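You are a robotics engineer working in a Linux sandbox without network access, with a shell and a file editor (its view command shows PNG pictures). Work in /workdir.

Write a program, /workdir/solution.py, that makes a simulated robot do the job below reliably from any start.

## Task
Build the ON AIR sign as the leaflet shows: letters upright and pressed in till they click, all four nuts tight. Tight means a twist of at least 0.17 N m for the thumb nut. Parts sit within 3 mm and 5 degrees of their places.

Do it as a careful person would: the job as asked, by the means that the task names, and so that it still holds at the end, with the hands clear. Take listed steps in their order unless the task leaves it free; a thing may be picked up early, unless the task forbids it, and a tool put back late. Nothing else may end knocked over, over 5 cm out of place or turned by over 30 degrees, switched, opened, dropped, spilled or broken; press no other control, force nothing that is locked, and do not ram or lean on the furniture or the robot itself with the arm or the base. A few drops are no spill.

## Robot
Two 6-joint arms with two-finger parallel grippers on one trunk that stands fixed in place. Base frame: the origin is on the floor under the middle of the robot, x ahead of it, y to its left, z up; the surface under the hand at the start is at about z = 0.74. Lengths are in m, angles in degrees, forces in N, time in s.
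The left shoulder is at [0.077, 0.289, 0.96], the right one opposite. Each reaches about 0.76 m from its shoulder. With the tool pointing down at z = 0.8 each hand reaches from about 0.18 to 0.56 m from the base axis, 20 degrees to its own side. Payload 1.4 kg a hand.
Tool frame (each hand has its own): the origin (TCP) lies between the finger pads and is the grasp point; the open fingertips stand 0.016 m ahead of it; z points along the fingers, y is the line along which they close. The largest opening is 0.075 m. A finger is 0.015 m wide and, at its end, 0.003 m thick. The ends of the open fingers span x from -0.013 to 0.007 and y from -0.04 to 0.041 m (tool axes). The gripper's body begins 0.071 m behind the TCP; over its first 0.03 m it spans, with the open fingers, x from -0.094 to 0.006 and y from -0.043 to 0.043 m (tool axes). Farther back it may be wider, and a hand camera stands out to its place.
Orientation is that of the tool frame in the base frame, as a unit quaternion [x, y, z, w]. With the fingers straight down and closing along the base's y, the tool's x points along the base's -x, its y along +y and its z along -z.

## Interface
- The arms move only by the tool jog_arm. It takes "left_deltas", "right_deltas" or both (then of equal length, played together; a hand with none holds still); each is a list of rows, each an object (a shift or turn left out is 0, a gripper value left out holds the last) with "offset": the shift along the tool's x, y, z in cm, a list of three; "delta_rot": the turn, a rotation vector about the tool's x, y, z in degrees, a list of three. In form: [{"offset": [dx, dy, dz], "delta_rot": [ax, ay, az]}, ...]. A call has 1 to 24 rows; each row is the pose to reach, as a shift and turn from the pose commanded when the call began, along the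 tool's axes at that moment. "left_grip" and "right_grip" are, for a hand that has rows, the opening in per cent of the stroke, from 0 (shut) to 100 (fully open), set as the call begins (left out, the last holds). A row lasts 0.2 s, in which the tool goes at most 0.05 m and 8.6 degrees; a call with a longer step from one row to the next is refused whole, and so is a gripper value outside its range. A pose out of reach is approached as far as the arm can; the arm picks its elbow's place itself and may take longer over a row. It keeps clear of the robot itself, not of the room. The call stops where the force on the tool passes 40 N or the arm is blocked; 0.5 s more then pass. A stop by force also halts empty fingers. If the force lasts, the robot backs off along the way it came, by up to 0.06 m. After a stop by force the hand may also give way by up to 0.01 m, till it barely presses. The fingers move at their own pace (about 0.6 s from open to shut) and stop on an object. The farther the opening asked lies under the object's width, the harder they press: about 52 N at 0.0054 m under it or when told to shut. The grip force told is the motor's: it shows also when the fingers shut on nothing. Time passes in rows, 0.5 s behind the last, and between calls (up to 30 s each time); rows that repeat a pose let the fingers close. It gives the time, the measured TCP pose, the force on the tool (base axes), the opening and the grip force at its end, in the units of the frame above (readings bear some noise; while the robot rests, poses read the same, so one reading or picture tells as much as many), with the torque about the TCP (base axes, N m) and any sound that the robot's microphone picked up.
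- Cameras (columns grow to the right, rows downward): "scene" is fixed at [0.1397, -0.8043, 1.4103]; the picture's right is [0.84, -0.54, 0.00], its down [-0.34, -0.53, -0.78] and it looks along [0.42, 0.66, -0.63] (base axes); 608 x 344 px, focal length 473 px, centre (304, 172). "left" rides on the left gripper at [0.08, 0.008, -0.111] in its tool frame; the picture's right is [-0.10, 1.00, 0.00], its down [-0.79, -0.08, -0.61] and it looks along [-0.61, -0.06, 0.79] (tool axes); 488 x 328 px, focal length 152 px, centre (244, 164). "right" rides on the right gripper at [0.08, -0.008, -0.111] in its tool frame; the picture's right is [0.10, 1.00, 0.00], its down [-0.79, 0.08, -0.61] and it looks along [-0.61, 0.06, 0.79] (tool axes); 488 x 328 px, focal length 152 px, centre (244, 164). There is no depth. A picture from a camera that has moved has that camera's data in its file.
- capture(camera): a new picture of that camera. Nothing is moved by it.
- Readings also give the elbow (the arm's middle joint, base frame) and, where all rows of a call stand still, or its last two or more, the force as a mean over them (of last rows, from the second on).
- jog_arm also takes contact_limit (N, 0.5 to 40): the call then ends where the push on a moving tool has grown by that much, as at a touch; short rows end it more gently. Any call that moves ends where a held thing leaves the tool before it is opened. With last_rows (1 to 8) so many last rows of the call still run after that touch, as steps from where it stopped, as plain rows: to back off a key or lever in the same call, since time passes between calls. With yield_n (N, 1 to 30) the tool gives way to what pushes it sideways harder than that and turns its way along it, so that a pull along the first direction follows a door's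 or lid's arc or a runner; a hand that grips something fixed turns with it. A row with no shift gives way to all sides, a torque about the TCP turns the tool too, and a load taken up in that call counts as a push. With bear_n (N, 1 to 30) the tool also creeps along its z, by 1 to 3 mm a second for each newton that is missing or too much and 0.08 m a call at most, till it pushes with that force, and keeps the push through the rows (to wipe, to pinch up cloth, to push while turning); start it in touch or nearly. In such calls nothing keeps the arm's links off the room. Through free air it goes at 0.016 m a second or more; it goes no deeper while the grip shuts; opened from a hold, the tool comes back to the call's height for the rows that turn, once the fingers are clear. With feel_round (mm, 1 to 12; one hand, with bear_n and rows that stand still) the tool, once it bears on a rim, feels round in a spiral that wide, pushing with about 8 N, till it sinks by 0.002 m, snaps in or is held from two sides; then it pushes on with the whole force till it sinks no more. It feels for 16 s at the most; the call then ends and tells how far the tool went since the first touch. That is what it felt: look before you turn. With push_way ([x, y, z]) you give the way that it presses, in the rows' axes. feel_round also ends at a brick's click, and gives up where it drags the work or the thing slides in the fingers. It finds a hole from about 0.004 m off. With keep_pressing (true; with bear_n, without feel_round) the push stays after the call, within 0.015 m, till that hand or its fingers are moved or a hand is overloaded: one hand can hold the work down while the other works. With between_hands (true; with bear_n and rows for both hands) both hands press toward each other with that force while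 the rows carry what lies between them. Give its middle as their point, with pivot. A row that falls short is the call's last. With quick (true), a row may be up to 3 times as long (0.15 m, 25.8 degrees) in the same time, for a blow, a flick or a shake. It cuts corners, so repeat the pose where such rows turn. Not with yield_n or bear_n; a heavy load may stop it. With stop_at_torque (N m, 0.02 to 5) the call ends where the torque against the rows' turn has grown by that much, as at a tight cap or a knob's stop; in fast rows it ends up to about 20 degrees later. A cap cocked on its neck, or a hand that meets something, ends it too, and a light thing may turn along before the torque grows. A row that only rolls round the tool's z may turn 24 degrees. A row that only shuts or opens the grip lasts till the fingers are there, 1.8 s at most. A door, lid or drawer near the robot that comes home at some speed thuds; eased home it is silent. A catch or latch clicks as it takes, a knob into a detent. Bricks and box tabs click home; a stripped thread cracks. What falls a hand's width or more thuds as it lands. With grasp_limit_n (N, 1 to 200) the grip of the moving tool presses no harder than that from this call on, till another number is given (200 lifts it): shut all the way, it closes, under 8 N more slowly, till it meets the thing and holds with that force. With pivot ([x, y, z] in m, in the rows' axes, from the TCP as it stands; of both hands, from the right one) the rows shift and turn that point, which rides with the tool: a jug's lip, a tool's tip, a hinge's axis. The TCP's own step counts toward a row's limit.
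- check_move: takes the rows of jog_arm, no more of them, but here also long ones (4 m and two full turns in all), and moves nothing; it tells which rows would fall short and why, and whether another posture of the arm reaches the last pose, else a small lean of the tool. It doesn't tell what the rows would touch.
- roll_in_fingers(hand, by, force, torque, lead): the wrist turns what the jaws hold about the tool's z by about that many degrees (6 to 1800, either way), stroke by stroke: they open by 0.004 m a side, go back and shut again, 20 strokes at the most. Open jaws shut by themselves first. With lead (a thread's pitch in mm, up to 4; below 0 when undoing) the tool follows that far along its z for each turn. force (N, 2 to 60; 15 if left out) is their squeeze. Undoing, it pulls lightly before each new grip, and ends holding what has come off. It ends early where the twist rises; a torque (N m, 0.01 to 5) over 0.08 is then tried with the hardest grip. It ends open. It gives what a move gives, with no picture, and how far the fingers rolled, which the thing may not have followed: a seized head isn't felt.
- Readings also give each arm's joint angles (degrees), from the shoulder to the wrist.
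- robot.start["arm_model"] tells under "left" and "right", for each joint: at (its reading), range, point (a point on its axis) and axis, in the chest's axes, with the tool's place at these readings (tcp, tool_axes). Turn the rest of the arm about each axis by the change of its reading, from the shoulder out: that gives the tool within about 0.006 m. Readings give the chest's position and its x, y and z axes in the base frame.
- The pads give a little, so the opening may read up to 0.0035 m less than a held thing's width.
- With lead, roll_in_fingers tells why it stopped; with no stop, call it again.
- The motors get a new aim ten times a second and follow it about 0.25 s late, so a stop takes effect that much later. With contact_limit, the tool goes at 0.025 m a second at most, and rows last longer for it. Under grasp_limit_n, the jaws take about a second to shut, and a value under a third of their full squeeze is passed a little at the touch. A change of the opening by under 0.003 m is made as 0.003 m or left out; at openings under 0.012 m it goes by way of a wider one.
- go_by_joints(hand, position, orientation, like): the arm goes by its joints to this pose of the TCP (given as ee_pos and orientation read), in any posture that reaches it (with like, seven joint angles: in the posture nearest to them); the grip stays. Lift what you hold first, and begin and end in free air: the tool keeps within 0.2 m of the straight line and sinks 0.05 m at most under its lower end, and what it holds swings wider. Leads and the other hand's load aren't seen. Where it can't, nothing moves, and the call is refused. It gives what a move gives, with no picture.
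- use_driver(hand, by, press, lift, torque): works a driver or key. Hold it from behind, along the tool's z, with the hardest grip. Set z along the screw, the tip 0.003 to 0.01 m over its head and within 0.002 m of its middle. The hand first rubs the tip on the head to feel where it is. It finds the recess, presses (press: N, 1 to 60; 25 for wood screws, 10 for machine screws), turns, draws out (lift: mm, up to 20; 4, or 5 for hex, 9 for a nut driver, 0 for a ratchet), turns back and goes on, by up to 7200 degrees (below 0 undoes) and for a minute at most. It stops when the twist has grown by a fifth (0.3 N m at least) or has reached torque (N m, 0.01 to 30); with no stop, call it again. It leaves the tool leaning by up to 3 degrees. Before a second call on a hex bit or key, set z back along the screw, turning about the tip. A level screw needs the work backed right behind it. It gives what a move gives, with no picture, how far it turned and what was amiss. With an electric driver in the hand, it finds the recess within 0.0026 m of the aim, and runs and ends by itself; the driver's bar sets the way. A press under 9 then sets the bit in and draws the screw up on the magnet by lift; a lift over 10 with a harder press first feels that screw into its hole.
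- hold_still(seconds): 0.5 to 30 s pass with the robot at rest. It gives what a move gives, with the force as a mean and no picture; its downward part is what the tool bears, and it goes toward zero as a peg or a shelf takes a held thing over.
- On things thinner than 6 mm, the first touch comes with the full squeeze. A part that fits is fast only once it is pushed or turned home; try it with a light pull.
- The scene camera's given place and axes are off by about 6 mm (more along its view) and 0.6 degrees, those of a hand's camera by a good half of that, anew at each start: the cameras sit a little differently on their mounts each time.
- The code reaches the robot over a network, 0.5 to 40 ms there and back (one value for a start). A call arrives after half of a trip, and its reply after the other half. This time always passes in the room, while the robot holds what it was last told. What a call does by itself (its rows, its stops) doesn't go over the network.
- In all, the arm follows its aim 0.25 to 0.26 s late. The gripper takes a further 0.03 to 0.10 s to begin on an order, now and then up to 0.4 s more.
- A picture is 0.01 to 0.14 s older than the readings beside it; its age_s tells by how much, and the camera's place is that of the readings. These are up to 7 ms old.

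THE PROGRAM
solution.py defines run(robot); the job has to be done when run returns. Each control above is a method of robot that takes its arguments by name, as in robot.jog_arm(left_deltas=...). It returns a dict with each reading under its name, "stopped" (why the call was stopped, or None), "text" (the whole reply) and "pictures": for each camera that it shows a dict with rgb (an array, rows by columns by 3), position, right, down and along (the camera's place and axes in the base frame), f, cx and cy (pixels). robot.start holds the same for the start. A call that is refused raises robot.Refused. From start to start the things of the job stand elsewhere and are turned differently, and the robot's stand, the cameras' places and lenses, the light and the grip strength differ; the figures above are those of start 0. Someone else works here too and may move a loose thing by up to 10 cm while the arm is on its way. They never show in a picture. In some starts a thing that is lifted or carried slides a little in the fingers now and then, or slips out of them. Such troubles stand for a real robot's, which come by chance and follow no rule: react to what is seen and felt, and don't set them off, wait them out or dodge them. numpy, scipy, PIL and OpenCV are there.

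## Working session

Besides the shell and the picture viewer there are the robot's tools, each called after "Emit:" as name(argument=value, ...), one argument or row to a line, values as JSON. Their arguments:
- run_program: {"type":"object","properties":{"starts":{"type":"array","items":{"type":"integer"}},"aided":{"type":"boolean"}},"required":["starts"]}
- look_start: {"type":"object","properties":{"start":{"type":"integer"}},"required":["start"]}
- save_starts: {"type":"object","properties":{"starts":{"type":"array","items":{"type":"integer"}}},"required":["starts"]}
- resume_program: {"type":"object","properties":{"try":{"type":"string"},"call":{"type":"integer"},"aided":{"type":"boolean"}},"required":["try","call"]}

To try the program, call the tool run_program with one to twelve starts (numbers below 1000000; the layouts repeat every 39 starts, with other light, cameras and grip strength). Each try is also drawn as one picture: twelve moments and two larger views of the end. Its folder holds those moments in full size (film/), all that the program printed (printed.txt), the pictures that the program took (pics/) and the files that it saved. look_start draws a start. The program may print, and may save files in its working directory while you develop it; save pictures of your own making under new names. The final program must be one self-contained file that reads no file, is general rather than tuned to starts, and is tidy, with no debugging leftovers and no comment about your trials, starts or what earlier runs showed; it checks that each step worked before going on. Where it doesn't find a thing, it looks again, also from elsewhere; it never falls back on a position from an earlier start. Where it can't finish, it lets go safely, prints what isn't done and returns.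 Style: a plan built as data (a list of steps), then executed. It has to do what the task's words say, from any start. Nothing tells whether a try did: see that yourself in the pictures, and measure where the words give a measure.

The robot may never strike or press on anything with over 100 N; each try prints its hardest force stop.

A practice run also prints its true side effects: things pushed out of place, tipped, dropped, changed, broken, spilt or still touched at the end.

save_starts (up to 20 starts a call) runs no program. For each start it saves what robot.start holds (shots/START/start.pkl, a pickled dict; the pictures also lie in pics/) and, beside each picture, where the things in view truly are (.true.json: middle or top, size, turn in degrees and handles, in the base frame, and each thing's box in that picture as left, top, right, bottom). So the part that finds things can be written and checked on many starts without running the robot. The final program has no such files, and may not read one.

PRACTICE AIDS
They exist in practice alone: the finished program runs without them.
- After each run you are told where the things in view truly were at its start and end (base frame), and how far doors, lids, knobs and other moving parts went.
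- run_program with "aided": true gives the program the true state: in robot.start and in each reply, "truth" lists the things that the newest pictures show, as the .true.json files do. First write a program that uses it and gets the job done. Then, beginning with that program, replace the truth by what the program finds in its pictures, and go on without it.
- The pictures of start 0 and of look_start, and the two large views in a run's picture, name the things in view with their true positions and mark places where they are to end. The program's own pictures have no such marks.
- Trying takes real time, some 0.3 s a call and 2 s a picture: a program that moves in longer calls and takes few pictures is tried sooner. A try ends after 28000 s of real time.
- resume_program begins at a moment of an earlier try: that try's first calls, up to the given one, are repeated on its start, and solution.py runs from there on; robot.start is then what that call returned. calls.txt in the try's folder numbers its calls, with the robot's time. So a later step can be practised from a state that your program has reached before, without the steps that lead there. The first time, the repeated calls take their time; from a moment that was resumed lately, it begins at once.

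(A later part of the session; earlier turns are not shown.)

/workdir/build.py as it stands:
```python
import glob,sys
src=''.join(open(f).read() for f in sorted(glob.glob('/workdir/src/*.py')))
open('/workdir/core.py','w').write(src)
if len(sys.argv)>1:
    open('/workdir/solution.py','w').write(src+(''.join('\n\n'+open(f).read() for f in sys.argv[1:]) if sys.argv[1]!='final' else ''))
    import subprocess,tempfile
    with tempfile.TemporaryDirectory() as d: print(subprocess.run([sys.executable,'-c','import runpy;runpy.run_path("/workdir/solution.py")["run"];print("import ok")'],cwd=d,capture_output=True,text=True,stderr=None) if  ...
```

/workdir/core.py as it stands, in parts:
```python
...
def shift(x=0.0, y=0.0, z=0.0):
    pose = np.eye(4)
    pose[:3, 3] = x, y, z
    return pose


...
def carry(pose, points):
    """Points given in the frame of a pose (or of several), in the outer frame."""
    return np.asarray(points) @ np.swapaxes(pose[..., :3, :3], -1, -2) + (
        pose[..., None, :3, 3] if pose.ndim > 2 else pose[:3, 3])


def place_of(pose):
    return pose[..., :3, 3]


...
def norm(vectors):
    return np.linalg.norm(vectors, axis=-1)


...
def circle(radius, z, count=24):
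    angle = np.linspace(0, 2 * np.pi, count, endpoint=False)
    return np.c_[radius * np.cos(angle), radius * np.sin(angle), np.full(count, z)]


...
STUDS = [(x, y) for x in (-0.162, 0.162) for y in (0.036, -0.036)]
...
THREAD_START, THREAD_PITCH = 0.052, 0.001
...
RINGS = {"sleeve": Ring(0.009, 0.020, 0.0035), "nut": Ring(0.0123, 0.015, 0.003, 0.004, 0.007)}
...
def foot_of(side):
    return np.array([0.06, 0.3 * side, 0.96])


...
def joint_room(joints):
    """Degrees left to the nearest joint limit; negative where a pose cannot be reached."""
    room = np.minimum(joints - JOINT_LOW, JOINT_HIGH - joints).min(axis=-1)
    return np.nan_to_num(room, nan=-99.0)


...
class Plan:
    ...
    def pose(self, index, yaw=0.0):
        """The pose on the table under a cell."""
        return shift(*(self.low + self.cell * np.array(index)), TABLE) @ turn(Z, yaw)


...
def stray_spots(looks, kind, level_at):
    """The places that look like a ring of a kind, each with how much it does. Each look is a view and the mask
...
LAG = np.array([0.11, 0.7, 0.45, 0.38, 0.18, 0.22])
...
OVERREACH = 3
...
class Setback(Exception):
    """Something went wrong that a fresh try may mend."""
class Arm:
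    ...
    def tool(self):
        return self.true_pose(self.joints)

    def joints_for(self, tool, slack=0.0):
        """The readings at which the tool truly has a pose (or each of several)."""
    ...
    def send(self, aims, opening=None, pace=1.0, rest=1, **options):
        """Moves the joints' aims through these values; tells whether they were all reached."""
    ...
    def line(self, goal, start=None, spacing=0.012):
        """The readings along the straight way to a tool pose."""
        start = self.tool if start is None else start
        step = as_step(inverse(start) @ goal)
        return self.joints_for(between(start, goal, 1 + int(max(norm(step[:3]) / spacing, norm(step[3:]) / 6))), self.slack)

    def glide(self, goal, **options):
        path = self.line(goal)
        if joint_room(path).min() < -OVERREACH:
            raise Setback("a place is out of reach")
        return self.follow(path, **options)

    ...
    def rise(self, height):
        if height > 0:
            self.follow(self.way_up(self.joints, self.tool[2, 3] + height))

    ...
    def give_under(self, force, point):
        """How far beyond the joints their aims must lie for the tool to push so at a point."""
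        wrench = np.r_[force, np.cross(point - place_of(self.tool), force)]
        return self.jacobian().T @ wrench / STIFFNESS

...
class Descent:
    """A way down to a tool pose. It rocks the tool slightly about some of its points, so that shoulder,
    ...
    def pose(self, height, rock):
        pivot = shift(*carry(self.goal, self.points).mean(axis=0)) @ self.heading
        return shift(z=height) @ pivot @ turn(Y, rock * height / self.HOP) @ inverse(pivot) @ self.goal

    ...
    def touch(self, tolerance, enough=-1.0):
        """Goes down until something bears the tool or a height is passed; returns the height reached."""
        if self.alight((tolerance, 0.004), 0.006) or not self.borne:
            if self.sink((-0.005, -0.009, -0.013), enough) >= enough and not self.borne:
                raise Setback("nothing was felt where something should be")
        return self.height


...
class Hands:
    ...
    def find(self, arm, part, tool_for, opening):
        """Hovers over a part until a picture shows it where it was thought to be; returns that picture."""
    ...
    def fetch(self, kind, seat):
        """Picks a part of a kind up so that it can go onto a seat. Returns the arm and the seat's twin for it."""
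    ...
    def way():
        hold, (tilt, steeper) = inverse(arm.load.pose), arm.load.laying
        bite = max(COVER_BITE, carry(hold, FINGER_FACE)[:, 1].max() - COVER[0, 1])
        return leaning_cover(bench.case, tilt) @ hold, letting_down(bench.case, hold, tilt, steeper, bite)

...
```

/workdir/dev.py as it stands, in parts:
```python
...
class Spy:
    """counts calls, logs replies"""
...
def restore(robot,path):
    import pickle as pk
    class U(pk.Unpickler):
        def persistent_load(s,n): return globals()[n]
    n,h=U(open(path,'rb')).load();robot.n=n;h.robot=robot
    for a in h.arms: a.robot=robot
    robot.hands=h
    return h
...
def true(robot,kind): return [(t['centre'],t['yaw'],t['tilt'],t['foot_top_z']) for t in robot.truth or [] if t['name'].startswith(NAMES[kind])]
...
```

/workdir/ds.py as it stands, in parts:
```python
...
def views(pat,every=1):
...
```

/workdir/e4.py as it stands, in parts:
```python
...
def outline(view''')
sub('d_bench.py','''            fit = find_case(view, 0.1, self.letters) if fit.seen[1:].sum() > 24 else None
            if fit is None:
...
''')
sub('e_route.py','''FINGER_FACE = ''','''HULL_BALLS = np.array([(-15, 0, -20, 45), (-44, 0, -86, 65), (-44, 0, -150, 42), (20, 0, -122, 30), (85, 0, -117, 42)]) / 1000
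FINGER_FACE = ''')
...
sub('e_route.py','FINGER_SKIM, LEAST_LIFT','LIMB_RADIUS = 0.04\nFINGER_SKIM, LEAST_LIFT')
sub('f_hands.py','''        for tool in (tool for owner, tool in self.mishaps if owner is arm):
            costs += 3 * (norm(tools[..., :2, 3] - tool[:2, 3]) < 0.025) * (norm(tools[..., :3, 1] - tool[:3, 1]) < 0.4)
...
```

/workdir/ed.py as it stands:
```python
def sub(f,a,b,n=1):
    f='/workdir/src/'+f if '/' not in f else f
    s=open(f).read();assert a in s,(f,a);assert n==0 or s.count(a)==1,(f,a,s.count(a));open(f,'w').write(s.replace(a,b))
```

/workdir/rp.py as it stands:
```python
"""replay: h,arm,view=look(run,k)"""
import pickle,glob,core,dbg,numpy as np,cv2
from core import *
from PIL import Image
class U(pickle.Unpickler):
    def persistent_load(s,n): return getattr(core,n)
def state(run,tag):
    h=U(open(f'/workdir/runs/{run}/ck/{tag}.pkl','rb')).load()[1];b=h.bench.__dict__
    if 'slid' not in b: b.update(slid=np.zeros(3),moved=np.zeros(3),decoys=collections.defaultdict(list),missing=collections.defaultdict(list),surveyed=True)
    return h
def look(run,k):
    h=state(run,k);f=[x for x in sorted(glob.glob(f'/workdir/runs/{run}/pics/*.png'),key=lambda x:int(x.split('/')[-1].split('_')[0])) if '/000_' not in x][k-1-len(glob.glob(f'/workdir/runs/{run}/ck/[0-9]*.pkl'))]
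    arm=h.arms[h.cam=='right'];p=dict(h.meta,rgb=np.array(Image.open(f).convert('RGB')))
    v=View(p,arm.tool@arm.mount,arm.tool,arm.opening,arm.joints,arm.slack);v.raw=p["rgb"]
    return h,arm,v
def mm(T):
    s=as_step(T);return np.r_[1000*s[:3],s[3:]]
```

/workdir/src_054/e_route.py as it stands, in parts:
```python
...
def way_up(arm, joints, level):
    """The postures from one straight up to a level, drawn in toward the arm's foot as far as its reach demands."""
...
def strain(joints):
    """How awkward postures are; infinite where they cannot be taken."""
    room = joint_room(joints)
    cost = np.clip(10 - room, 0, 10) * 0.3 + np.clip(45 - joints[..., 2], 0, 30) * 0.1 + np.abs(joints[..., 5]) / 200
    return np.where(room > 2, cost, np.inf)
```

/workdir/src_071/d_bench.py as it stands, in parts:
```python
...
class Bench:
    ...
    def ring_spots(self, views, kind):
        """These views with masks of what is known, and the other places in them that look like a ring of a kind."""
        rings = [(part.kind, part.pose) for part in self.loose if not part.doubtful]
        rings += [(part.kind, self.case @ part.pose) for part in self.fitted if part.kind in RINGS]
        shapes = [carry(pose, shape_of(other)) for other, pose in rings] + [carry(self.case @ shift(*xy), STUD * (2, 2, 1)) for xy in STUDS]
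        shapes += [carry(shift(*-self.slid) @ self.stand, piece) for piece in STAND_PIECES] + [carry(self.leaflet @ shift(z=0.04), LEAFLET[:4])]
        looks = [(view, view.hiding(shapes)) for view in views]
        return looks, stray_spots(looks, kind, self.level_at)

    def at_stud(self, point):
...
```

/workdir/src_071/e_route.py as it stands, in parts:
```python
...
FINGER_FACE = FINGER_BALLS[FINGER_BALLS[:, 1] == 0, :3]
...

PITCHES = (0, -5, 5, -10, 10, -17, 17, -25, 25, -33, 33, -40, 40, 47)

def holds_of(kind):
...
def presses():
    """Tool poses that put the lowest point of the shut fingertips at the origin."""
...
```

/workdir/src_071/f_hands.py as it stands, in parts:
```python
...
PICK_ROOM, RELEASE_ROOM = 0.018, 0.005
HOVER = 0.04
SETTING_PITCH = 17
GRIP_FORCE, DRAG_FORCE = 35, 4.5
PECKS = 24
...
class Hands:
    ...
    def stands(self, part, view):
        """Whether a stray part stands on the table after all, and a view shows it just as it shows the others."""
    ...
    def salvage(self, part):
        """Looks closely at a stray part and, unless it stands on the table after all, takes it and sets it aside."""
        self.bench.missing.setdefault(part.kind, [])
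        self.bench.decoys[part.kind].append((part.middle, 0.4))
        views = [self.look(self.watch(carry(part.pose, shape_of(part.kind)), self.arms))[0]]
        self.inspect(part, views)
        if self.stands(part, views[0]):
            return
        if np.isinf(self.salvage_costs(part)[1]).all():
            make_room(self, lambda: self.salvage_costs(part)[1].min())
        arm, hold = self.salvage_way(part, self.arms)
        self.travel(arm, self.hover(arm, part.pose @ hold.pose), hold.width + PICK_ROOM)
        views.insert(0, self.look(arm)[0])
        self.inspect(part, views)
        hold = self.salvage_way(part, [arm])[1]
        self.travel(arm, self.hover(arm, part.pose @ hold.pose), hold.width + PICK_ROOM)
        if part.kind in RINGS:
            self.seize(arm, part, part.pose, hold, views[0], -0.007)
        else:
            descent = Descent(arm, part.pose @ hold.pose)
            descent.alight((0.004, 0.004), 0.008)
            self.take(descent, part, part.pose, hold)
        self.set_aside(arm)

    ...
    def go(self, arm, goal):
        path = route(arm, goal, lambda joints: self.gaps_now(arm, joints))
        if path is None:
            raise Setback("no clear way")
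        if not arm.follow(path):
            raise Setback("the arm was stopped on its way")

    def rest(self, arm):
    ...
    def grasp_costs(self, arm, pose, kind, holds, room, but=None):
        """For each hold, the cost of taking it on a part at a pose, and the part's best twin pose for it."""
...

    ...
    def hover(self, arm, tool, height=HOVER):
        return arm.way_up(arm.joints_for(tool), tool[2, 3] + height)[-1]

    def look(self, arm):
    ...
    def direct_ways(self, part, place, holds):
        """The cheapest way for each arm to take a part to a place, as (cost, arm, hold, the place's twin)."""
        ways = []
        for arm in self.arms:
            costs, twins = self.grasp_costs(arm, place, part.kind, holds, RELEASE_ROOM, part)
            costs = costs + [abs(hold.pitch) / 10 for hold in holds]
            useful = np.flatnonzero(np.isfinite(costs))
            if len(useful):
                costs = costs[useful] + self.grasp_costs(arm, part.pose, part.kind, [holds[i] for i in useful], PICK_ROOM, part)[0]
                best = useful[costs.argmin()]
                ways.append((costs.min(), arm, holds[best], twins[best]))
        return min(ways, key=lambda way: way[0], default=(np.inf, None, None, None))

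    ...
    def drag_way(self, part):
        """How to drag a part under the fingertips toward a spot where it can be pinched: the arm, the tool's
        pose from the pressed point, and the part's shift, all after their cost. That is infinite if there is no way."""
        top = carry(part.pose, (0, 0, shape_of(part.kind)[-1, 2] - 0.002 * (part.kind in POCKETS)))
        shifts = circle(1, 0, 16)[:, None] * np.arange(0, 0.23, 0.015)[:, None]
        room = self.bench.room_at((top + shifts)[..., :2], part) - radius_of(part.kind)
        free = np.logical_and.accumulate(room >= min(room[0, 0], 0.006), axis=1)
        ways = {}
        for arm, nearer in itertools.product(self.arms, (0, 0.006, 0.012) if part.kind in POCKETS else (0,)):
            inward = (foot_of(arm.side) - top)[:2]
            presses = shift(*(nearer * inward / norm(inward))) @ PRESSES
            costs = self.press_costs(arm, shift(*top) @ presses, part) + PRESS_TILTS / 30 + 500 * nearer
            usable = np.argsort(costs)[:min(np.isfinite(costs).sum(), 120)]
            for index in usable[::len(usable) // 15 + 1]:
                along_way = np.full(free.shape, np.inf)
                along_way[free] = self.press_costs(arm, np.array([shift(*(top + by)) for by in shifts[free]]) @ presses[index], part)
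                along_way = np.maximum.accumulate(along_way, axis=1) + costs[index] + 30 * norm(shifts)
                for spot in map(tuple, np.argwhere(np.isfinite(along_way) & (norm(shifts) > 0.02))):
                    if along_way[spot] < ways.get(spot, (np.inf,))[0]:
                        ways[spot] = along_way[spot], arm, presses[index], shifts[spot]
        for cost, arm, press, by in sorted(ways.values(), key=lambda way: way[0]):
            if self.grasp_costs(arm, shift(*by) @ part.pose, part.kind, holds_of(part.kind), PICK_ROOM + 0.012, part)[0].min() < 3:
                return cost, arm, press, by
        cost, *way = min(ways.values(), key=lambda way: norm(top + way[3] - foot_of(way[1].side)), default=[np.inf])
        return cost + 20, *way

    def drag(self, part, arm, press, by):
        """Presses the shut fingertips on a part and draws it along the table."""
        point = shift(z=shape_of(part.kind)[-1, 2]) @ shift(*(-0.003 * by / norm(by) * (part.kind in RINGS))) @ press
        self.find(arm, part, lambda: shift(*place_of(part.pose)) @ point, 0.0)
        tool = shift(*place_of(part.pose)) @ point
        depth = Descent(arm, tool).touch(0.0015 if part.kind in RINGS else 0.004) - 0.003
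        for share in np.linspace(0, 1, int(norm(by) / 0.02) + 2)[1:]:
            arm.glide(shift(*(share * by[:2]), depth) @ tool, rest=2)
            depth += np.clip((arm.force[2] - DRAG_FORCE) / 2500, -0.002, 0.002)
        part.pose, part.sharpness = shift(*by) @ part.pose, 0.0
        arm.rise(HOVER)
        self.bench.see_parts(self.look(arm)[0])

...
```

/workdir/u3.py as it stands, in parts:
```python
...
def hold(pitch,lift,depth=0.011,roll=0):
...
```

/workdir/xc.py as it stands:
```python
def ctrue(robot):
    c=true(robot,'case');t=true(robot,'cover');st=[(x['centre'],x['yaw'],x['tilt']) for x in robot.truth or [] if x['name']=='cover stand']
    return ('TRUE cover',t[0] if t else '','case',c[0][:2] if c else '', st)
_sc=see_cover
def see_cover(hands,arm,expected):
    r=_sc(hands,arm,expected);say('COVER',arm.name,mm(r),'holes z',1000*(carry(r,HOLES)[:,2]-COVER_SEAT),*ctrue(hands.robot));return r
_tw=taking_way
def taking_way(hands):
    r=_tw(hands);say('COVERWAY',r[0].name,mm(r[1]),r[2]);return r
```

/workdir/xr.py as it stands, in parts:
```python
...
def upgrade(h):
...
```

View /workdir/v/a.png

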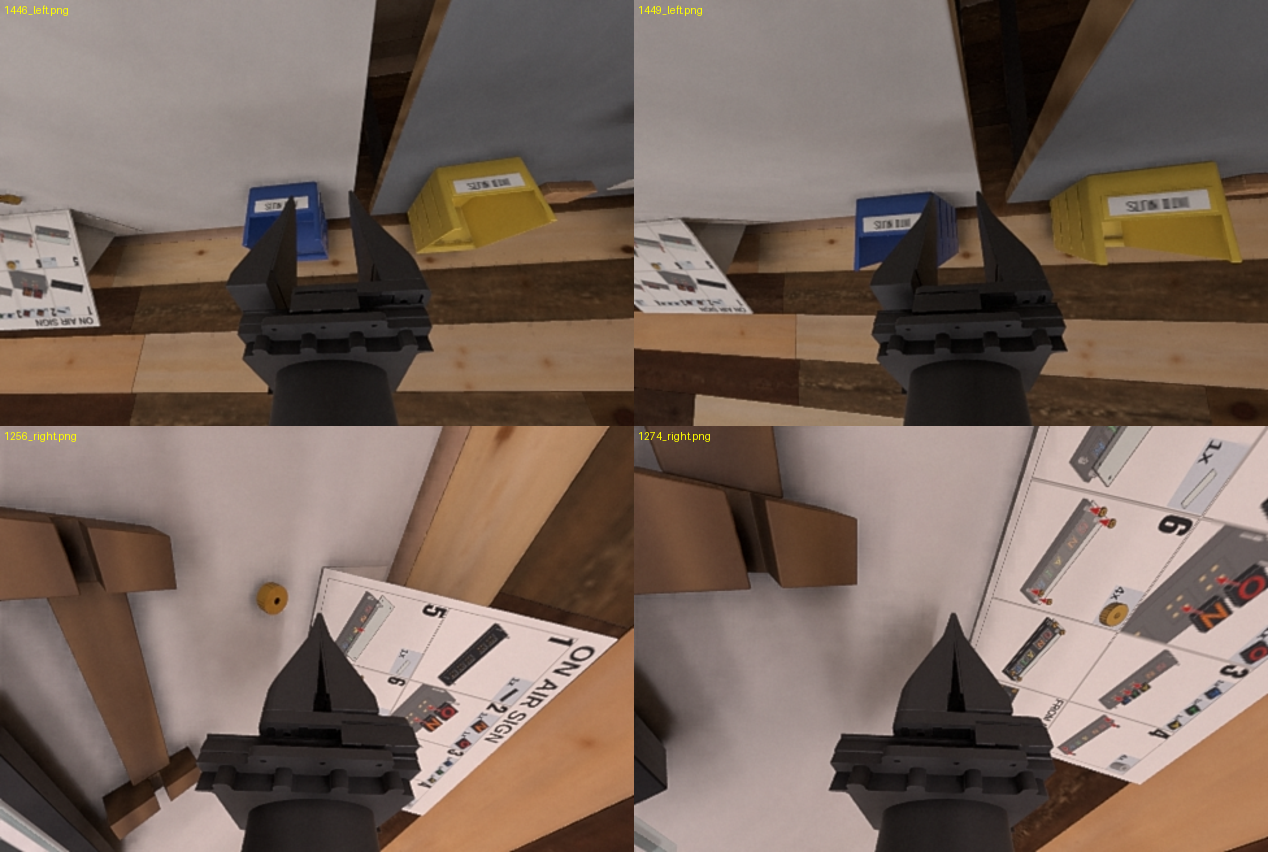

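```bash
cd /workdir && for s in 95 97 100; do grep -B3 "SETBACK the arm was stopped on its way" runs/071_start$s/log.txt | cut -c1-420; echo; done; grep -B14 "SETBACK the A has not" runs/071_start95/log.txt | cut -c1-170; cat > u4.py <<'E'
from rp import *
for s in range(90,102):
    h=state(f'071_start{s}','s1');b=h.bench.bare;print(s,b.min(0).round(2),b.max(0).round(2))
E
python3 u4.py 2>&1 | tail -12
```

```text
TAKE ('left', 'N', 10, array([573.67, 383.68, 742.05]), 'lean 0') (3.6s)
PICK ('left', 'N', 10, 0.052, array([-1.48,  0.11,  0.09, -0.71, -0.7 , -0.25])) (18.6s)
  #98 172.9 jog_ l n=24  [550.7 342.4 873.8] F [1.5, 0.1, -0.2] w 0.0 T -0.01 heard: thud | stopped in row 11 (left hand): the held thing left the tool; the commanded pose is now the measured one
SETBACK the arm was stopped on its way < fit_letter g lower travel go

TAKE ('left', 'R', 17, array([321.61, 197.35, 741.81]), 'lean 0') (3.4s)
PICK ('left', 'R', 17, 0.052, array([ 0.26, -0.4 ,  1.16, -0.3 ,  0.07, -0.47])) (11.2s)
  #250 403.4 jog_ l n=15  [418.2  76.4 851.4] F [0.3, 0.5, -0.3] w 0.0 T 0.0 stopped in row 8 (left hand): the held thing left the tool; the commanded pose is now the measured one
SETBACK the arm was stopped on its way < fit_letter g lower travel go

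TAKE ('right', 'nut', 25, array([ 598.32, -130.18,  741.56]), 'lean 0') (3.5s)
PICK ('right', 'nut', 25, 0.0246, array([ 1.36,  0.05, -0.06,  0.  , -0.  , -0.  ])) (10.0s)
  #535 853.5 jog_ r n=18  [550.5 -76.2 830.3] F [-1.7, -1.2, -0.1] w 0.0 T -0.01 stopped in row 7 (right hand): the held thing left the tool; the commanded pose is now the measured one
SETBACK the arm was stopped on its way < fetch g put_down travel go
--
TAKE ('right', 'nut', 0, array([ 470.32, -255.97,  741.16]), 'lean 0') (6.2s)
PICK ('right', 'nut', 0, 0.0246, array([ 0.67,  0.04,  0.65, -0.  ,  0.  , -0.  ])) (14.3s)
  #872 1597.2 jog_ r n=11  [ 461.6 -250.9  826.8] F [0.8, 1.5, -1.3] w 0.0 T 0.0 stopped in row 5 (right hand): the held thing left the tool; the commanded pose is now the measured one
SETBACK the arm was stopped on its way < fit_nut g lower travel go

  #196 326.8 jog_ l n=7  [495.3  74.  802. ] F [-1.76, 0.77, 0.41] w 0.0 T 0.0 
ALIGHT (True, array([1.09, 2.23])) (2.0s)
  #197 328.8 jog_ l n=7  [495.2  74.9 794.7] F [-2.14, 1.17, 1.1] w 0.0 T 0.01 
  #198 330.1 jog_ l n=4  [495.1  74.8 794.2] F [-1.4, 0.14, 3.82] w 0.0 T 0.0 
SINK ((-0.005, -0.009, -0.013), np.float64(1.0), np.float64(3.82)) (3.5s)
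TOUCH left None h 1.0 toolxy [-0.06 -0.39] yaw -0.2 rock -1.8 elbow 49 (5.5s)
  #199 331.2 jog_ l n=3  [494.3  73.8 792.3] F [1.33, -1.13, 12.11] w 0.0 T 0.0 
  #200 332.4 jog_ l n=3  [494.1  73.6 791.3] F [-0.49, -0.12, 14.47] w 0.0 T -0.01 
  #201 333.5 jog_ l n=3  [494.   73.4 790.5] F [0.88, -0.66, 19.26] w 0.0 T 0.0 
  #202 334.6 jog_ l n=3  [493.2  73.2 789.3] F [1.06, -0.53, 22.46] w 0.0 T 0.02 
  #203 335.7 jog_ l n=3  [492.8  73.5 788.2] F [-0.98, -0.08, 24.71] w 0.0 T 0.0 
  #204 336.9 jog_ l n=3  [491.6  76.6 793.9] F [0.48, -1.23, 31.66] w 0.0 T 0.03 stopped in row 3 (left hand): the arm was blocked (hand on something outside); the comman
  #205 337.8 jog_ l n=2  [492.4  75.4 793.8] F [-1.9, 1.9, 0.8] w 0.0 T 0.01 
  #206 339.3 jog_ l n=5  [491.5  76.1 812.4] F [-0.6, 1.1, -1.7] w 0.0 T 0.02 
SETBACK the A has not clicked < run run carry_out carry_out fit_letter
90 [ 0.18 -0.68] [0.82 0.6 ]
91 [ 0.34 -0.68] [0.82 0.6 ]
92 [ 0.28 -0.68] [0.82 0.6 ]
93 [ 0.24 -0.68] [0.82 0.64]
94 [ 0.22 -0.68] [0.82 0.66]
95 [ 0.32 -0.66] [0.82 0.66]
96 [ 0.24 -0.68] [0.82 0.64]
97 [ 0.28 -0.64] [0.82 0.66]
98 [ 0.34 -0.68] [0.82 0.66]
99 [ 0.34 -0.64] [0.82 0.66]
100 [ 0.22 -0.68] [0.82 0.66]
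101 [ 0.28 -0.68] [0.82 0.64]
```

```bash
cd /workdir && cat > u5.py <<'E'
from ed import sub
sub('e_route.py','-40, 40, 47)','-40, 40, 46, 49)')
sub('f_hands.py','GRIP_FORCE, DRAG_FORCE = 35, 4.5','GRIP_FORCE, DRAG_FORCE = 35, 3.5')
sub('f_hands.py','''        tool = shift(*place_of(part.pose)) @ point
        depth = Descent(arm, tool).touch(0.0015 if part.kind in RINGS else 0.004) - 0.003
        for share in np.linspace(0, 1, int(norm(by) / 0.02) + 2)[1:]:
            arm.glide(shift(*(share * by[:2]), depth) @ tool, rest=2)
            depth += np.clip((arm.force[2] - DRAG_FORCE) / 2500, -0.002, 0.002)
        part.pose, part.sharpness = shift(*by) @ part.pose, 0.0
        arm.rise(HOVER)
''','''        Descent(arm, shift(*place_of(part.pose)) @ point).touch(0.0015 if part.kind in RINGS else 0.004)
        start, tip = arm.tool, carry(arm.tool, FINGER_FACE[0])
        push, pull = (arm.give_under(DRAG_FORCE * way, tip) for way in (np.array([0, 0, -1]), 0.5 * by / norm(by)))
        path = np.vstack([arm.joints, arm.line(shift(*by) @ start, spacing=0.02)])
        for aim in (path[0] + np.sign(push) * LAG + push, *(path[1:] + np.sign(np.diff(path, axis=0)) * LAG + push + pull)):
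            if joint_room(aim) < -OVERREACH or not arm.send([aim], pace=0.15) or arm.tool[2, 3] < start[2, 3] - 0.008:
                break
        arm.send([arm.joints])
        part.pose, part.sharpness = shift(*(arm.tool - start)[:2, 3]) @ part.pose, 0.0
        arm.rise(HOVER)
''')
sub('f_hands.py','''        pose from the pressed point, and the part's shift, all after their cost. That is infinite if there is no way."""''',
'''        pose from the pressed point, and the part's shift, all after their cost. That is infinite if there is no way.
        A ring is less apt to topple if the fingertips' edge lies level on it and along the way."""''')
sub('f_hands.py','''PRESS_TILTS / 30 + 500 * nearer
''','''PRESS_TILTS / 30 + 500 * nearer
            costs += 8 * np.abs(presses[:, Z, X]) * (part.kind in RINGS)
''')
sub('f_hands.py','''+ costs[index] + 30 * norm(shifts)
''','''+ costs[index] + 30 * norm(shifts)
                along_way += 3 * norm(np.cross(circle(1, 0, len(shifts)), presses[index, :3, X]))[:, None] * (part.kind in RINGS)
''')
sub('f_hands.py','''        return arm.way_up(arm.joints_for(tool), tool[2, 3] + height)[-1]
''','''        joints = arm.joints_for(tool)
        if joint_room(joints) < -OVERREACH:
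            raise Setback("a place is out of reach")
        return arm.way_up(joints, tool[2, 3] + height)[-1]
''')
sub('f_hands.py','''            costs = costs + [abs(hold.pitch) / 10 for hold in holds]
''','''            outward = (place_of(place) - foot_of(arm.side))[:2]
            beyond = shift(*(0.008 * outward / norm(outward))) @ twins @ np.array([hold.pose for hold in holds])
            costs = costs + [abs(hold.pitch) / 10 for hold in holds] + 10 * np.isinf(strain(arm.joints_for(beyond)))
''')
sub('f_hands.py','''            raise Setback("the arm was stopped on its way")
''','''            raise Setback(f"the arm was stopped on its way: {arm.reply['stopped']}")
''')
sub('f_hands.py','''        if self.stands(part, views[0]):
            return
''','''        if self.stands(part, views[0]):
            self.bench.decoys[part.kind].pop()
            return
''')
sub('d_bench.py','''        return looks, stray_spots(looks, kind, self.level_at)
''','''        right, left = self.bare[:, Y].min() - 0.02, self.bare[:, Y].max() + 0.02
        return looks, [(spot, score) for spot, score in stray_spots(looks, kind, self.level_at) if right < spot[Y] < left]
''')
E
python3 u5.py; python3 build.py; cat > u6.py <<'E'
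from rp import *
np.set_printoptions(precision=2,suppress=True,linewidth=200)
for run,tag,side in (('071_start91','s14',1),('071_start95','s14',0),('070_start78','s14',1),('063_start0','s14',1)):
    h=state(run,tag);h.mishaps=[];arm=h.arms[side]
    p=max((p for p in h.bench.loose if p.kind=='nut'),key=lambda p:p.pose[0,3])
    print(run,1000*p.middle,'pinch',h.grasp_costs(arm,p.pose,'nut',holds_of('nut'),PICK_ROOM,p)[0].min())
    w=h.drag_way(p)
    if len(w)>1:
        R=w[2];print(w[0],w[3],'press z',R[:3,2],'x',R[:3,0],'joints',arm.joints_for(shift(*p.middle+(0,0,.0075))@R))
print(FINGER_FACE[:6])
E
python3 u6.py 2>&1 | tail -20; cat x2.py
```

```text
071_start91 [732.08 -45.57 747.5 ] pinch inf
9.122336345769998 [-0.  -0.2  0. ] press z [ 0.74  0.13 -0.66] x [-0.17  0.98 -0.  ] joints [18.66 77.49 48.13  7.16 98.52 94.59]
071_start95 [720.6  107.88 747.5 ] pinch inf
4.599521926479812 [0.   0.04 0.  ] press z [ 0.63 -0.23 -0.74] x [-0.34 -0.94 -0.  ] joints [10.14 73.94 49.9  12.23 83.41 82.33]
070_start78 [ 748.28 -187.94  747.5 ] pinch 4.711030213972699
3.492041060049362 [-0.   -0.03  0.  ] press z [ 0.75 -0.   -0.66] x [ 0.  1. -0.] joints [ 7.14 71.08 61.63 -4.11 93.95 95.87]
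063_start0 [ 746.52 -183.74  747.5 ] pinch 8.005959091255695
4.963546744212438 [-0.03  0.03  0.  ] press z [ 0.63  0.23 -0.74] x [ 0.34 -0.94 -0.  ] joints [ 11.93  73.33  51.17  10.92  83.77 -94.57]
[[-0.    0.    0.02]
 [ 0.    0.    0.02]
 [ 0.01  0.    0.02]
 [-0.01  0.    0.01]
 [-0.    0.    0.01]
 [ 0.01  0.    0.01]]
def run(robot): go_on(robot,'063_start3/ck/r423',recover=True,until=12)
```

```bash
cd /workdir && cat src/i_nuts.py; cat > x2.py <<'E'
def run(robot):
    robot=Spy(robot);h=restore(robot,'/workdir/runs/071_start91/ck/s14.pkl');upgrade(h)
    try:
        h.fetch('nut',shift(*STUDS[3],THREAD_START));print('fetched',true(robot,'nut'))
    except Setback as e: print('setback',e,true(robot,'nut'))
_drag=Hands.drag
def _d(h,part,*a):
    _drag(h,part,*a);print('dragged to',1000*part.middle,[(t[0],t[2]) for t in true(h.robot,'nut') if t[0][0]>.62])
Hands.drag=_d
E
python3 build.py dev.py xc.py xr.py x2.py
```

```text
# ---------------------------------------------------------------------------------------------
# The thumb nuts: set on a stud's plain tip, run down stroke by stroke, then twisted tight
# ---------------------------------------------------------------------------------------------

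STROKE_STEP = 7.2
TURNING_OPENING = 2 * RINGS["nut"].radius + 0.012
FREE_TURN = 360 * (THREAD_START - NUT_SEAT) / THREAD_PITCH
RUNNING_GRIP = 20
SNUG, TIGHT = 0.12, 0.28


def turning_way(hands, nut):
    """The arm that can best turn a nut on its stud, and its tool's poses along one stroke in the case's frame."""
    yaws, ways = np.arange(180, -180, -STROKE_STEP), []
    for arm, hold in itertools.product(hands.arms, holds_of("nut")):
        tools = nut.pose @ shift(z=-hold.lift) @ turn(Z, yaws) @ hold.pose
        costs = hands.costs(arm, hands.bench.case @ tools, TURNING_OPENING, nut, (0.002, 0.005, 1))
        for steps in range(4, 21, 2):
            spans = (np.arange(len(yaws))[:, None] + np.arange(steps + 1)) % len(yaws)
            worst = costs[spans].max(axis=1)
            ways.append((worst.min() + len(yaws) / steps + abs(hold.pitch) / 5, arm, tools[spans[worst.argmin()]]))
    cost, *way = min(ways, key=lambda way: way[0])
    if not np.isfinite(cost):
        raise Setback("the nut cannot be turned where it is")
    return way


def turn_stroke(arm, tools, twists, by_feel):
    """Turns the gripped nut along a stroke, by feel in short steps if it may seat, and notes the twists
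    on it. Returns the number of steps that were made."""
    path, made = arm.joints_for(shift(z=-0.0007) @ tools[1:]), 0
    while made < len(path) and (not made or twists[-1] < TIGHT):
        ahead = path[made:made + (len(path) if not by_feel else 2 if max(twists) < SNUG else 1)]
        if not arm.follow(ahead, trust=0.0, rest=1 + by_feel):
            raise Setback("the fingers were stopped while turning the nut")
        made += len(ahead)
        twists.append(arm.twist)
    return made


def tighten_nut(hands, nut, free_turn):
    """Turns a nut, after `free_turn` degrees by feel, until it has twice borne the twist that makes it tight."""
    arm, stroke = turning_way(hands, nut)
    hands.travel(arm, hands.hover(arm, hands.bench.case @ stroke[0], 0.025), TURNING_OPENING)
    tools, turned, twists, firm = hands.look(arm)[1] @ stroke, 0.0, [0.0], 0
    arm.glide(tools[0])
    while turned < 1.5 * FREE_TURN:
        if (arm.miss(tools[0]) > 0.003).any() and not Descent(arm, tools[0]).alight((0.002, 0.002)):
            raise Setback("the fingers do not come round the nut")
        by_feel = turned + STROKE_STEP * len(tools) > free_turn or max(twists) > SNUG
        arm.grip(0, 200 if by_feel else RUNNING_GRIP)
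        if abs(arm.opening - 2 * RINGS["nut"].radius) > 0.005:
            hands.bench.fitted.remove(nut)
            raise Setback("there is no nut between the fingers")
        made = turn_stroke(arm, tools, twists, by_feel)
        turned += STROKE_STEP * made
        firm = firm + 1 if twists[-1] >= TIGHT else 0
        arm.grip(TURNING_OPENING)
        if firm == 2:
            return arm.rise(0.03)
        arm.lead = arm.lead.clip(-LAG, LAG)
        arm.follow(arm.joints_for(tools[made - 1::-1]))
    raise Setback("the nut does not get tight")


def fit_nut(hands, stud):
    """Sets a nut on a stud, unless one is there already, and tightens it."""
    seat = shift(*STUDS[stud], THREAD_START)
    nut, free_turn = hands.bench.fitted_at("nut", seat), 0.0
    if nut is None:
        arm, seat = hands.fetch("nut", seat)
        past_thread_start = THREAD_START - STUD_TOP - 0.0035
        if hands.lower(arm, seat, STUD_TOP - THREAD_START).sink((-0.008, -0.011), past_thread_start) < past_thread_start:
            arm.load.pose = arm.load.felt = arm.load.pose @ shift(z=RINGS["nut"].height) @ turn(Y, 180)
            raise Setback("the nut slides over the thread: it is upside down")
        hands.release(arm)
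        nut, free_turn = Part("nut", seat), 0.95 * FREE_TURN
        hands.bench.fitted.append(nut)
    tighten_nut(hands, nut, free_turn)
import ok
```

Emit:
resume_program(
  try="071_start91",
  call=1184,
  aided=true,
)

```text
start 91: the program ran to its end; ended at 2160 s after 19 calls; force stops 0; side effects: none; picture: runs/072_start91/film.png
truly, at the start (base frame, m): sign case middle [0.521, -0.105, 0.768], turned -90.0 degrees; spacer sleeve middle [0.515, -0.525, 0.75], turned -71.0 degrees; spacer sleeve middle [0.362, -0.525, 0.75], turned -145.0 degrees; spacer sleeve middle [0.373, -0.162, 0.75], turned 170.0 degrees; spacer sleeve middle [0.416, -0.24, 0.75], turned 140.0 degrees; clear cover middle [0.634, -0.113, 0.802], turned -91.0 degrees; red letter tile middle [0.345, 0.118, 0.749], turned 7.0 degrees; orange letter tile middle [0.717, 0.037, 0.749], turned 107.0 degrees; yellow letter tile middle [0.405, -0.035, 0.749], turned -7.0 degrees; green letter tile middle [0.43, 0.209, 0.749], turned 60.0 degrees; blue letter tile middle [0.526, 0.214, 0.749], turned -34.0 degrees; thumb nut middle [0.4, -0.337, 0.747], turned 6.0 degrees; thumb nut middle [0.547, -0.413, 0.747], turned -32.0 degrees; thumb nut middle [0.718, -0.06, 0.747], turned 52.0 degrees; thumb nut middle [0.414, -0.395, 0.747], turned -136.0 degrees; cover stand middle [0.634, -0.113, 0.752], turned -91.0 degrees
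truly, at the end (base frame, m): sign case middle [0.521, -0.106, 0.768], turned -91.0 degrees; spacer sleeve middle [0.481, -0.267, 0.771], turned -146.0 degrees; spacer sleeve middle [0.488, 0.056, 0.771], turned 141.0 degrees; spacer sleeve middle [0.559, 0.056, 0.771], turned -154.0 degrees; spacer sleeve middle [0.553, -0.269, 0.771], turned 33.0 degrees; clear cover middle [0.52, -0.107, 0.783], turned -91.0 degrees; red letter tile middle [0.523, 0.01, 0.766], turned 89.0 degrees; orange letter tile middle [0.522, -0.042, 0.766], turned -91.0 degrees; yellow letter tile middle [0.52, -0.118, 0.766], turned -91.0 degrees; green letter tile middle [0.52, -0.17, 0.766], turned 89.0 degrees; blue letter tile middle [0.519, -0.222, 0.766], turned -91.0 degrees; thumb nut middle [0.559, 0.055, 0.793], turned -162.0 degrees; thumb nut middle [0.554, -0.269, 0.793], turned -38.0 degrees; thumb nut middle [0.724, -0.076, 0.752], turned 16.0 degrees; thumb nut middle [0.487, 0.056, 0.793], turned -122.0 degrees; cover stand middle [0.614, -0.116, 0.752], turned -92.0 degrees
dragged to [733.1  -81.53 747.5 ] [([0.724, -0.076, 0.752], 90)]
setback no nut is to be seen [([0.559, 0.055, 0.793], -162.0, 0, [0.786, 0.801]), ([0.554, -0.269, 0.793], -38.0, 0, [0.786, 0.801]), ([0.724, -0.076, 0.752], 16.0, 90, [0.735, 0.768]), ([0.487, 0.056, 0.793], -122.0, 0, [0.786, 0.801])]
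```

```bash
cd /workdir && cut -c1-170 runs/072_start91/log.txt | tail -32; grep -h "cover stand" runs/071_start91/pics/*.true.json | head -0; cat src/g_cover.py | sed -n 1,60p
```

```text
RELAY_WAY ('nut', array([ 0.73, -0.05]), inf) (0.2s)
DRAG_WAY ('nut', array([ 0.73, -0.05]), np.float64(9.1), 'right', 'tilt 49', array([  -0., -195.])) (0.3s)
  #1185 2127.1 jog_ r n=1 {'grasp_limit_n': 200, 'right_grip': 0.0} [ 556.5 -268.3  834. ] F [-0.45, -0.26, -0.68] w 0.0 T 0.04 
  #1186 2132.5 jog_ r n=24  [705.4 -66.9 839.6] F [-1.3, -1.3, 0.3] w 0.0 T 0.03 
  #1187 2134.0 jog_ r n=5  [711.7 -56.2 802.8] F [-0.3, -0.1, 0.6] w 0.0 T 0.05 
  #1188 capture 1
LOOK  (0.8s)
  #1189 2135.9 jog_ r n=3  [709.1 -57.6 778.8] F [0.1, 0.4, 0.4] w 0.0 T 0.01 
  #1190 2137.6 jog_ r n=6  [712.  -55.6 767.4] F [-5.27, -1.99, 1.24] w 0.0 T -0.01 
  #1191 2138.7 jog_ r n=3  [707.5 -58.1 771.7] F [2.2, 0.8, -1.1] w 0.0 T 0.02 
  #1192 2140.8 jog_ r n=8  [709.5 -56.9 765.7] F [-4.22, -1.34, 0.77] w 0.0 T 0.02 
ALIGHT (True, array([0.43, 0.34])) (3.6s)
  #1193 2142.8 jog_ r n=7  [712.6 -55.9 761. ] F [-4.36, -1.56, 1.89] w 0.0 T 0.03 
  #1194 2144.7 jog_ r n=7  [711.9 -55.9 760.4] F [-0.69, -0.49, 3.04] w 0.0 T 0.04 
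SINK ((-0.005, -0.009, -0.013), np.float64(1.2), np.float64(3.04)) (3.1s)
TOUCH right None h 1.2 toolxy [0.53 1.47] yaw 0.0 rock -1.5 elbow 47 (6.7s)
  #1195 2146.0 jog_ r n=4  [712.  -57.2 759.4] F [0.5, -0.3, 4.2] w 0.0 T 0.0 
  #1196 2148.1 jog_ r n=7  [710.1 -93.2 745.6] F [-2.1, -1.0, 3.9] w 0.0 T -0.04 
  #1197 2149.1 jog_ r n=2  [713.9 -92.6 750.8] F [-1.7, 0.5, -0.6] w 0.0 T -0.03 
  #1198 2150.8 jog_ r n=6  [714.4 -93.3 788.3] F [3.5, 1.2, -0.3] w 0.0 T 0.03 
  #1199 capture 2
LOOK  (0.4s)
  #1200 2154.6 jog_ r n=13  [ 604.8 -187.4  859.7] F [3.15, 0.96, -0.05] w 0.0 T -0.01 
  #1201 capture 3
LOOK case [ 0.12 -0.6  -0.01 -0.26] (0.5s)
  #1202 2159.9 jog_ r n=21  [ 410.4 -327.6  856.4] F [2.06, -0.16, 0.26] w 0.0 T -0.03 
  #1203 capture 4
LOOK case [ 0.48 -0.63 -0.   -0.08] (0.7s)
SETBACK no nut is to be seen < _run_code <module> run fetch sure_parts


# ---------------------------------------------------------------------------------------------
# The cover: pinched by its top edge, leant on the far studs, let down on a finger, nudged home
# ---------------------------------------------------------------------------------------------

COVER_BITE = 0.025
COVER_OPENING = 0.036
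COVER_EASED = 0.006
PANE_SHADE = 0.72
SLIDES, PULLS = np.unique(np.outer((-1, 1), (0, 0.04, 0.07, 0.15, 0.19, 0.225))), (0, -0.016, 0.016, -0.032, 0.032)
COVER_ON_STUDS = STUD_TOP + COVER_THICKNESS / 2
COVER_RIM = along(COVER[[1, 3, 7, 5, 1]], 0.02)[0]
HOLES = np.array([(x, y, -COVER_THICKNESS / 2) for x, y in STUDS])
LEANS, TILTS = np.array([0, 4, 8, 12, 16, 20, 25]), np.array([8, 12, 16, 20, 24, 28, 32])


def cover_holds():
    """Tool poses on the cover's top edge that keep the hand's body off it, and how much each strains the pinch."""
    poses, costs = [], []
    for x, slant, flip in itertools.product(np.arange(-0.12, 0.121, 0.02), range(-80, 81, 10), (0, 180)):
        pose = turn(Z, slant) @ turn(X, -90) @ turn(Z, flip)
        pose = shift(x, COVER[0, 1] + COVER_BITE - carry(pose, FINGER_FACE)[:, 1].max()) @ pose
        balls = carry(pose, HAND_BALLS[:, :3])
        if (norm((np.abs(balls) - COVER[-1]).clip(0)) - HAND_BALLS[:, 3]).min() > 0.004 and pose[1, 3] > COVER[0, 1] - 0.002:
            poses.append(pose)
            costs.append((x / 0.04) ** 2 + abs(slant) / 40)
    return np.array(poses), np.array(costs)


def facing(pose):
    """A pose, or its twin, with the y axis pointing away from the robot."""
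    return pose @ turn(Z, 180 * (pose[0, 1] < 0))


def tipped_cover(stand, lean):
    """The cover's pose (or poses) when its stand is tipped toward the robot."""
    return facing(stand) @ shift(y=STAND[0, 1]) @ turn(X, lean) @ shift(y=-STAND[0, 1]) @ COVER_IN_STAND


def leaning_cover(case, tilt):
    """The cover's pose (or poses) with its far holes over the far studs and its near edge raised."""
    far = STUDS[0][1]
    return facing(case) @ shift(0, far, STUD_TOP) @ turn(X, -tilt) @ shift(0, -far, COVER_THICKNESS / 2)


def letting_down(case, hold, tilt, steeper, bite=COVER_BITE):
    """The tool's poses when, with open jaws, the lower finger has let the cover down flat, has sunk from
    under it, and has been drawn out while turning `steeper`."""
    flat, near = leaning_cover(case, 0), np.array([0, COVER[0, 1], COVER[0, 2]])
    edge = flat @ shift(*near) @ turn(X, -tilt)
    opened = shift(z=(STROKE - COVER_THICKNESS) / 2) @ shift(*-near) @ hold
    tip = shift(z=-0.008) @ edge @ shift(y=bite)
    out = shift(*(-(bite * np.cos(np.radians(tilt)) + 0.007) * flat[:3, 1])) @ tip @ turn(X, -steeper)
    return edge @ opened, shift(z=-0.008) @ edge @ opened, out @ shift(y=-bite) @ opened


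def cover_costs(hands, arm, tools, opening):
    return hands.costs(arm, tools, opening, "cover", (0.001, 0.012, 2.2))
grep: runs/071_start91/pics/*.true.json: No such file or directory
```

```bash
cd /workdir && cat > x2.py <<'E'
def run(robot):
    robot=Spy(robot);h=restore(robot,'/workdir/runs/071_start91/ck/s14.pkl');upgrade(h)
    part=max(h.bench.loose,key=lambda p:p.pose[0,3]);cost,arm,press,by=h.drag_way(part)
    point = shift(z=0.015) @ shift(*(-0.003 * by / norm(by))) @ press
    h.find(arm, part, lambda: shift(*place_of(part.pose)) @ point, 0.0)
    def show(tag):
        tip=carry(arm.tool,FINGER_FACE[1])
        print(tag,'tip',(1000*(tip-place_of(part.pose))).round(1),'F',arm.force.round(1),[((1000*(np.array(t[0])-(.718,-.06,.747))).round(),t[1],t[2]) for t in true(h.robot,'nut') if t[0][0]>.62])
    show('hover')
    Descent(arm, shift(*place_of(part.pose)) @ point).touch(0.0015);show('touch')
    start, tip = arm.tool, carry(arm.tool, FINGER_FACE[0])
    push=arm.give_under(DRAG_FORCE*np.array([0, 0, -1]),tip)
    path = np.vstack([arm.joints, arm.line(shift(*(by*0.25)) @ start, spacing=0.003)])
    for aim in (path[0] + np.sign(push) * LAG + push, *(path[1:] + np.sign(np.diff(path, axis=0)) * LAG + push)):
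        arm.send([aim],pace=0.15);show('')
        if arm.tool[2, 3] < start[2, 3] - 0.008: break
E
python3 build.py dev.py xc.py xr.py x2.py
```

```text
import ok
```

Emit:
resume_program(
  try="071_start91",
  call=1184,
  aided=true,
)

```text
start 91: the program ran to its end; ended at 2155 s after 20 calls; force stops 0; side effects: none; picture: runs/073_start91/film.png
truly, at the start (base frame, m): sign case middle [0.521, -0.105, 0.768], turned -90.0 degrees; spacer sleeve middle [0.515, -0.525, 0.75], turned -71.0 degrees; spacer sleeve middle [0.362, -0.525, 0.75], turned -145.0 degrees; spacer sleeve middle [0.373, -0.162, 0.75], turned 170.0 degrees; spacer sleeve middle [0.416, -0.24, 0.75], turned 140.0 degrees; clear cover middle [0.634, -0.113, 0.802], turned -91.0 degrees; red letter tile middle [0.345, 0.118, 0.749], turned 7.0 degrees; orange letter tile middle [0.717, 0.037, 0.749], turned 107.0 degrees; yellow letter tile middle [0.405, -0.035, 0.749], turned -7.0 degrees; green letter tile middle [0.43, 0.209, 0.749], turned 60.0 degrees; blue letter tile middle [0.526, 0.214, 0.749], turned -34.0 degrees; thumb nut middle [0.4, -0.337, 0.747], turned 6.0 degrees; thumb nut middle [0.547, -0.413, 0.747], turned -32.0 degrees; thumb nut middle [0.718, -0.06, 0.747], turned 52.0 degrees; thumb nut middle [0.414, -0.395, 0.747], turned -136.0 degrees; cover stand middle [0.634, -0.113, 0.752], turned -91.0 degrees
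truly, at the end (base frame, m): sign case middle [0.521, -0.106, 0.768], turned -91.0 degrees; spacer sleeve middle [0.481, -0.267, 0.771], turned -146.0 degrees; spacer sleeve middle [0.488, 0.056, 0.771], turned 141.0 degrees; spacer sleeve middle [0.559, 0.056, 0.771], turned -154.0 degrees; spacer sleeve middle [0.553, -0.269, 0.771], turned 33.0 degrees; clear cover middle [0.52, -0.107, 0.783], turned -91.0 degrees; red letter tile middle [0.523, 0.01, 0.766], turned 89.0 degrees; orange letter tile middle [0.522, -0.042, 0.766], turned -91.0 degrees; yellow letter tile middle [0.52, -0.118, 0.766], turned -91.0 degrees; green letter tile middle [0.52, -0.17, 0.766], turned 89.0 degrees; blue letter tile middle [0.519, -0.222, 0.766], turned -91.0 degrees; thumb nut middle [0.559, 0.055, 0.793], turned -162.0 degrees; thumb nut middle [0.554, -0.269, 0.793], turned -38.0 degrees; thumb nut middle [0.718, -0.056, 0.747], turned 58.0 degrees; thumb nut middle [0.487, 0.056, 0.793], turned -122.0 degrees; cover stand middle [0.614, -0.116, 0.752], turned -92.0 degrees
hover tip [ 2.3  2.7 58.2] F [0.3 0.1 0.5] [(array([0., 0., 0.]), 52.0, 0)]
touch tip [ 2.5  3.1 15.7] F [-0.3 -0.3  2.9] [(array([0., 0., 0.]), 52.0, 0)]
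 tip [ 2.8  1.3 14.9] F [-0.3  0.4  5. ] [(array([0., 0., 0.]), 52.0, 0)]
 tip [ 3.4  1.2 15.6] F [ 0.9 -0.1  3. ] [(array([0., 0., 0.]), 52.0, 0)]
 tip [ 3.1  0.5 15.8] F [1.9 2.1 1.5] [(array([0., 0., 0.]), 52.0, 0)]
 tip [ 1.9 -1.6 15.8] F [2.7 0.9 1.9] [(array([0., 0., 0.]), 52.0, 0)]
 tip [ 1.7 -3.2 15.6] F [2.4 1.3 2. ] [(array([0., 0., 0.]), 52.0, 0)]
 tip [ 1.7 -6.5 15.8] F [3.9 1.8 1.9] [(array([0., 0., 1.]), 52.0, 1)]
 tip [ 0.7 -8.8 15.8] F [0.8 0.1 1.8] [(array([0., 0., 1.]), 52.0, 2)]
 tip [ 0.9 -9.3 15.6] F [1.2 0.9 1.7] [(array([ 0., -1.,  1.]), 52.0, 3)]
 tip [  1.1 -14.7  15.6] F [1.9 0.9 2.2] [(array([0., 0., 1.]), 52.0, 3)]
 tip [ -7.9 -25.9   1.3] F [ 1.4 -0.3  2.1] [(array([0., 4., 0.]), 58.0, 0)]
```

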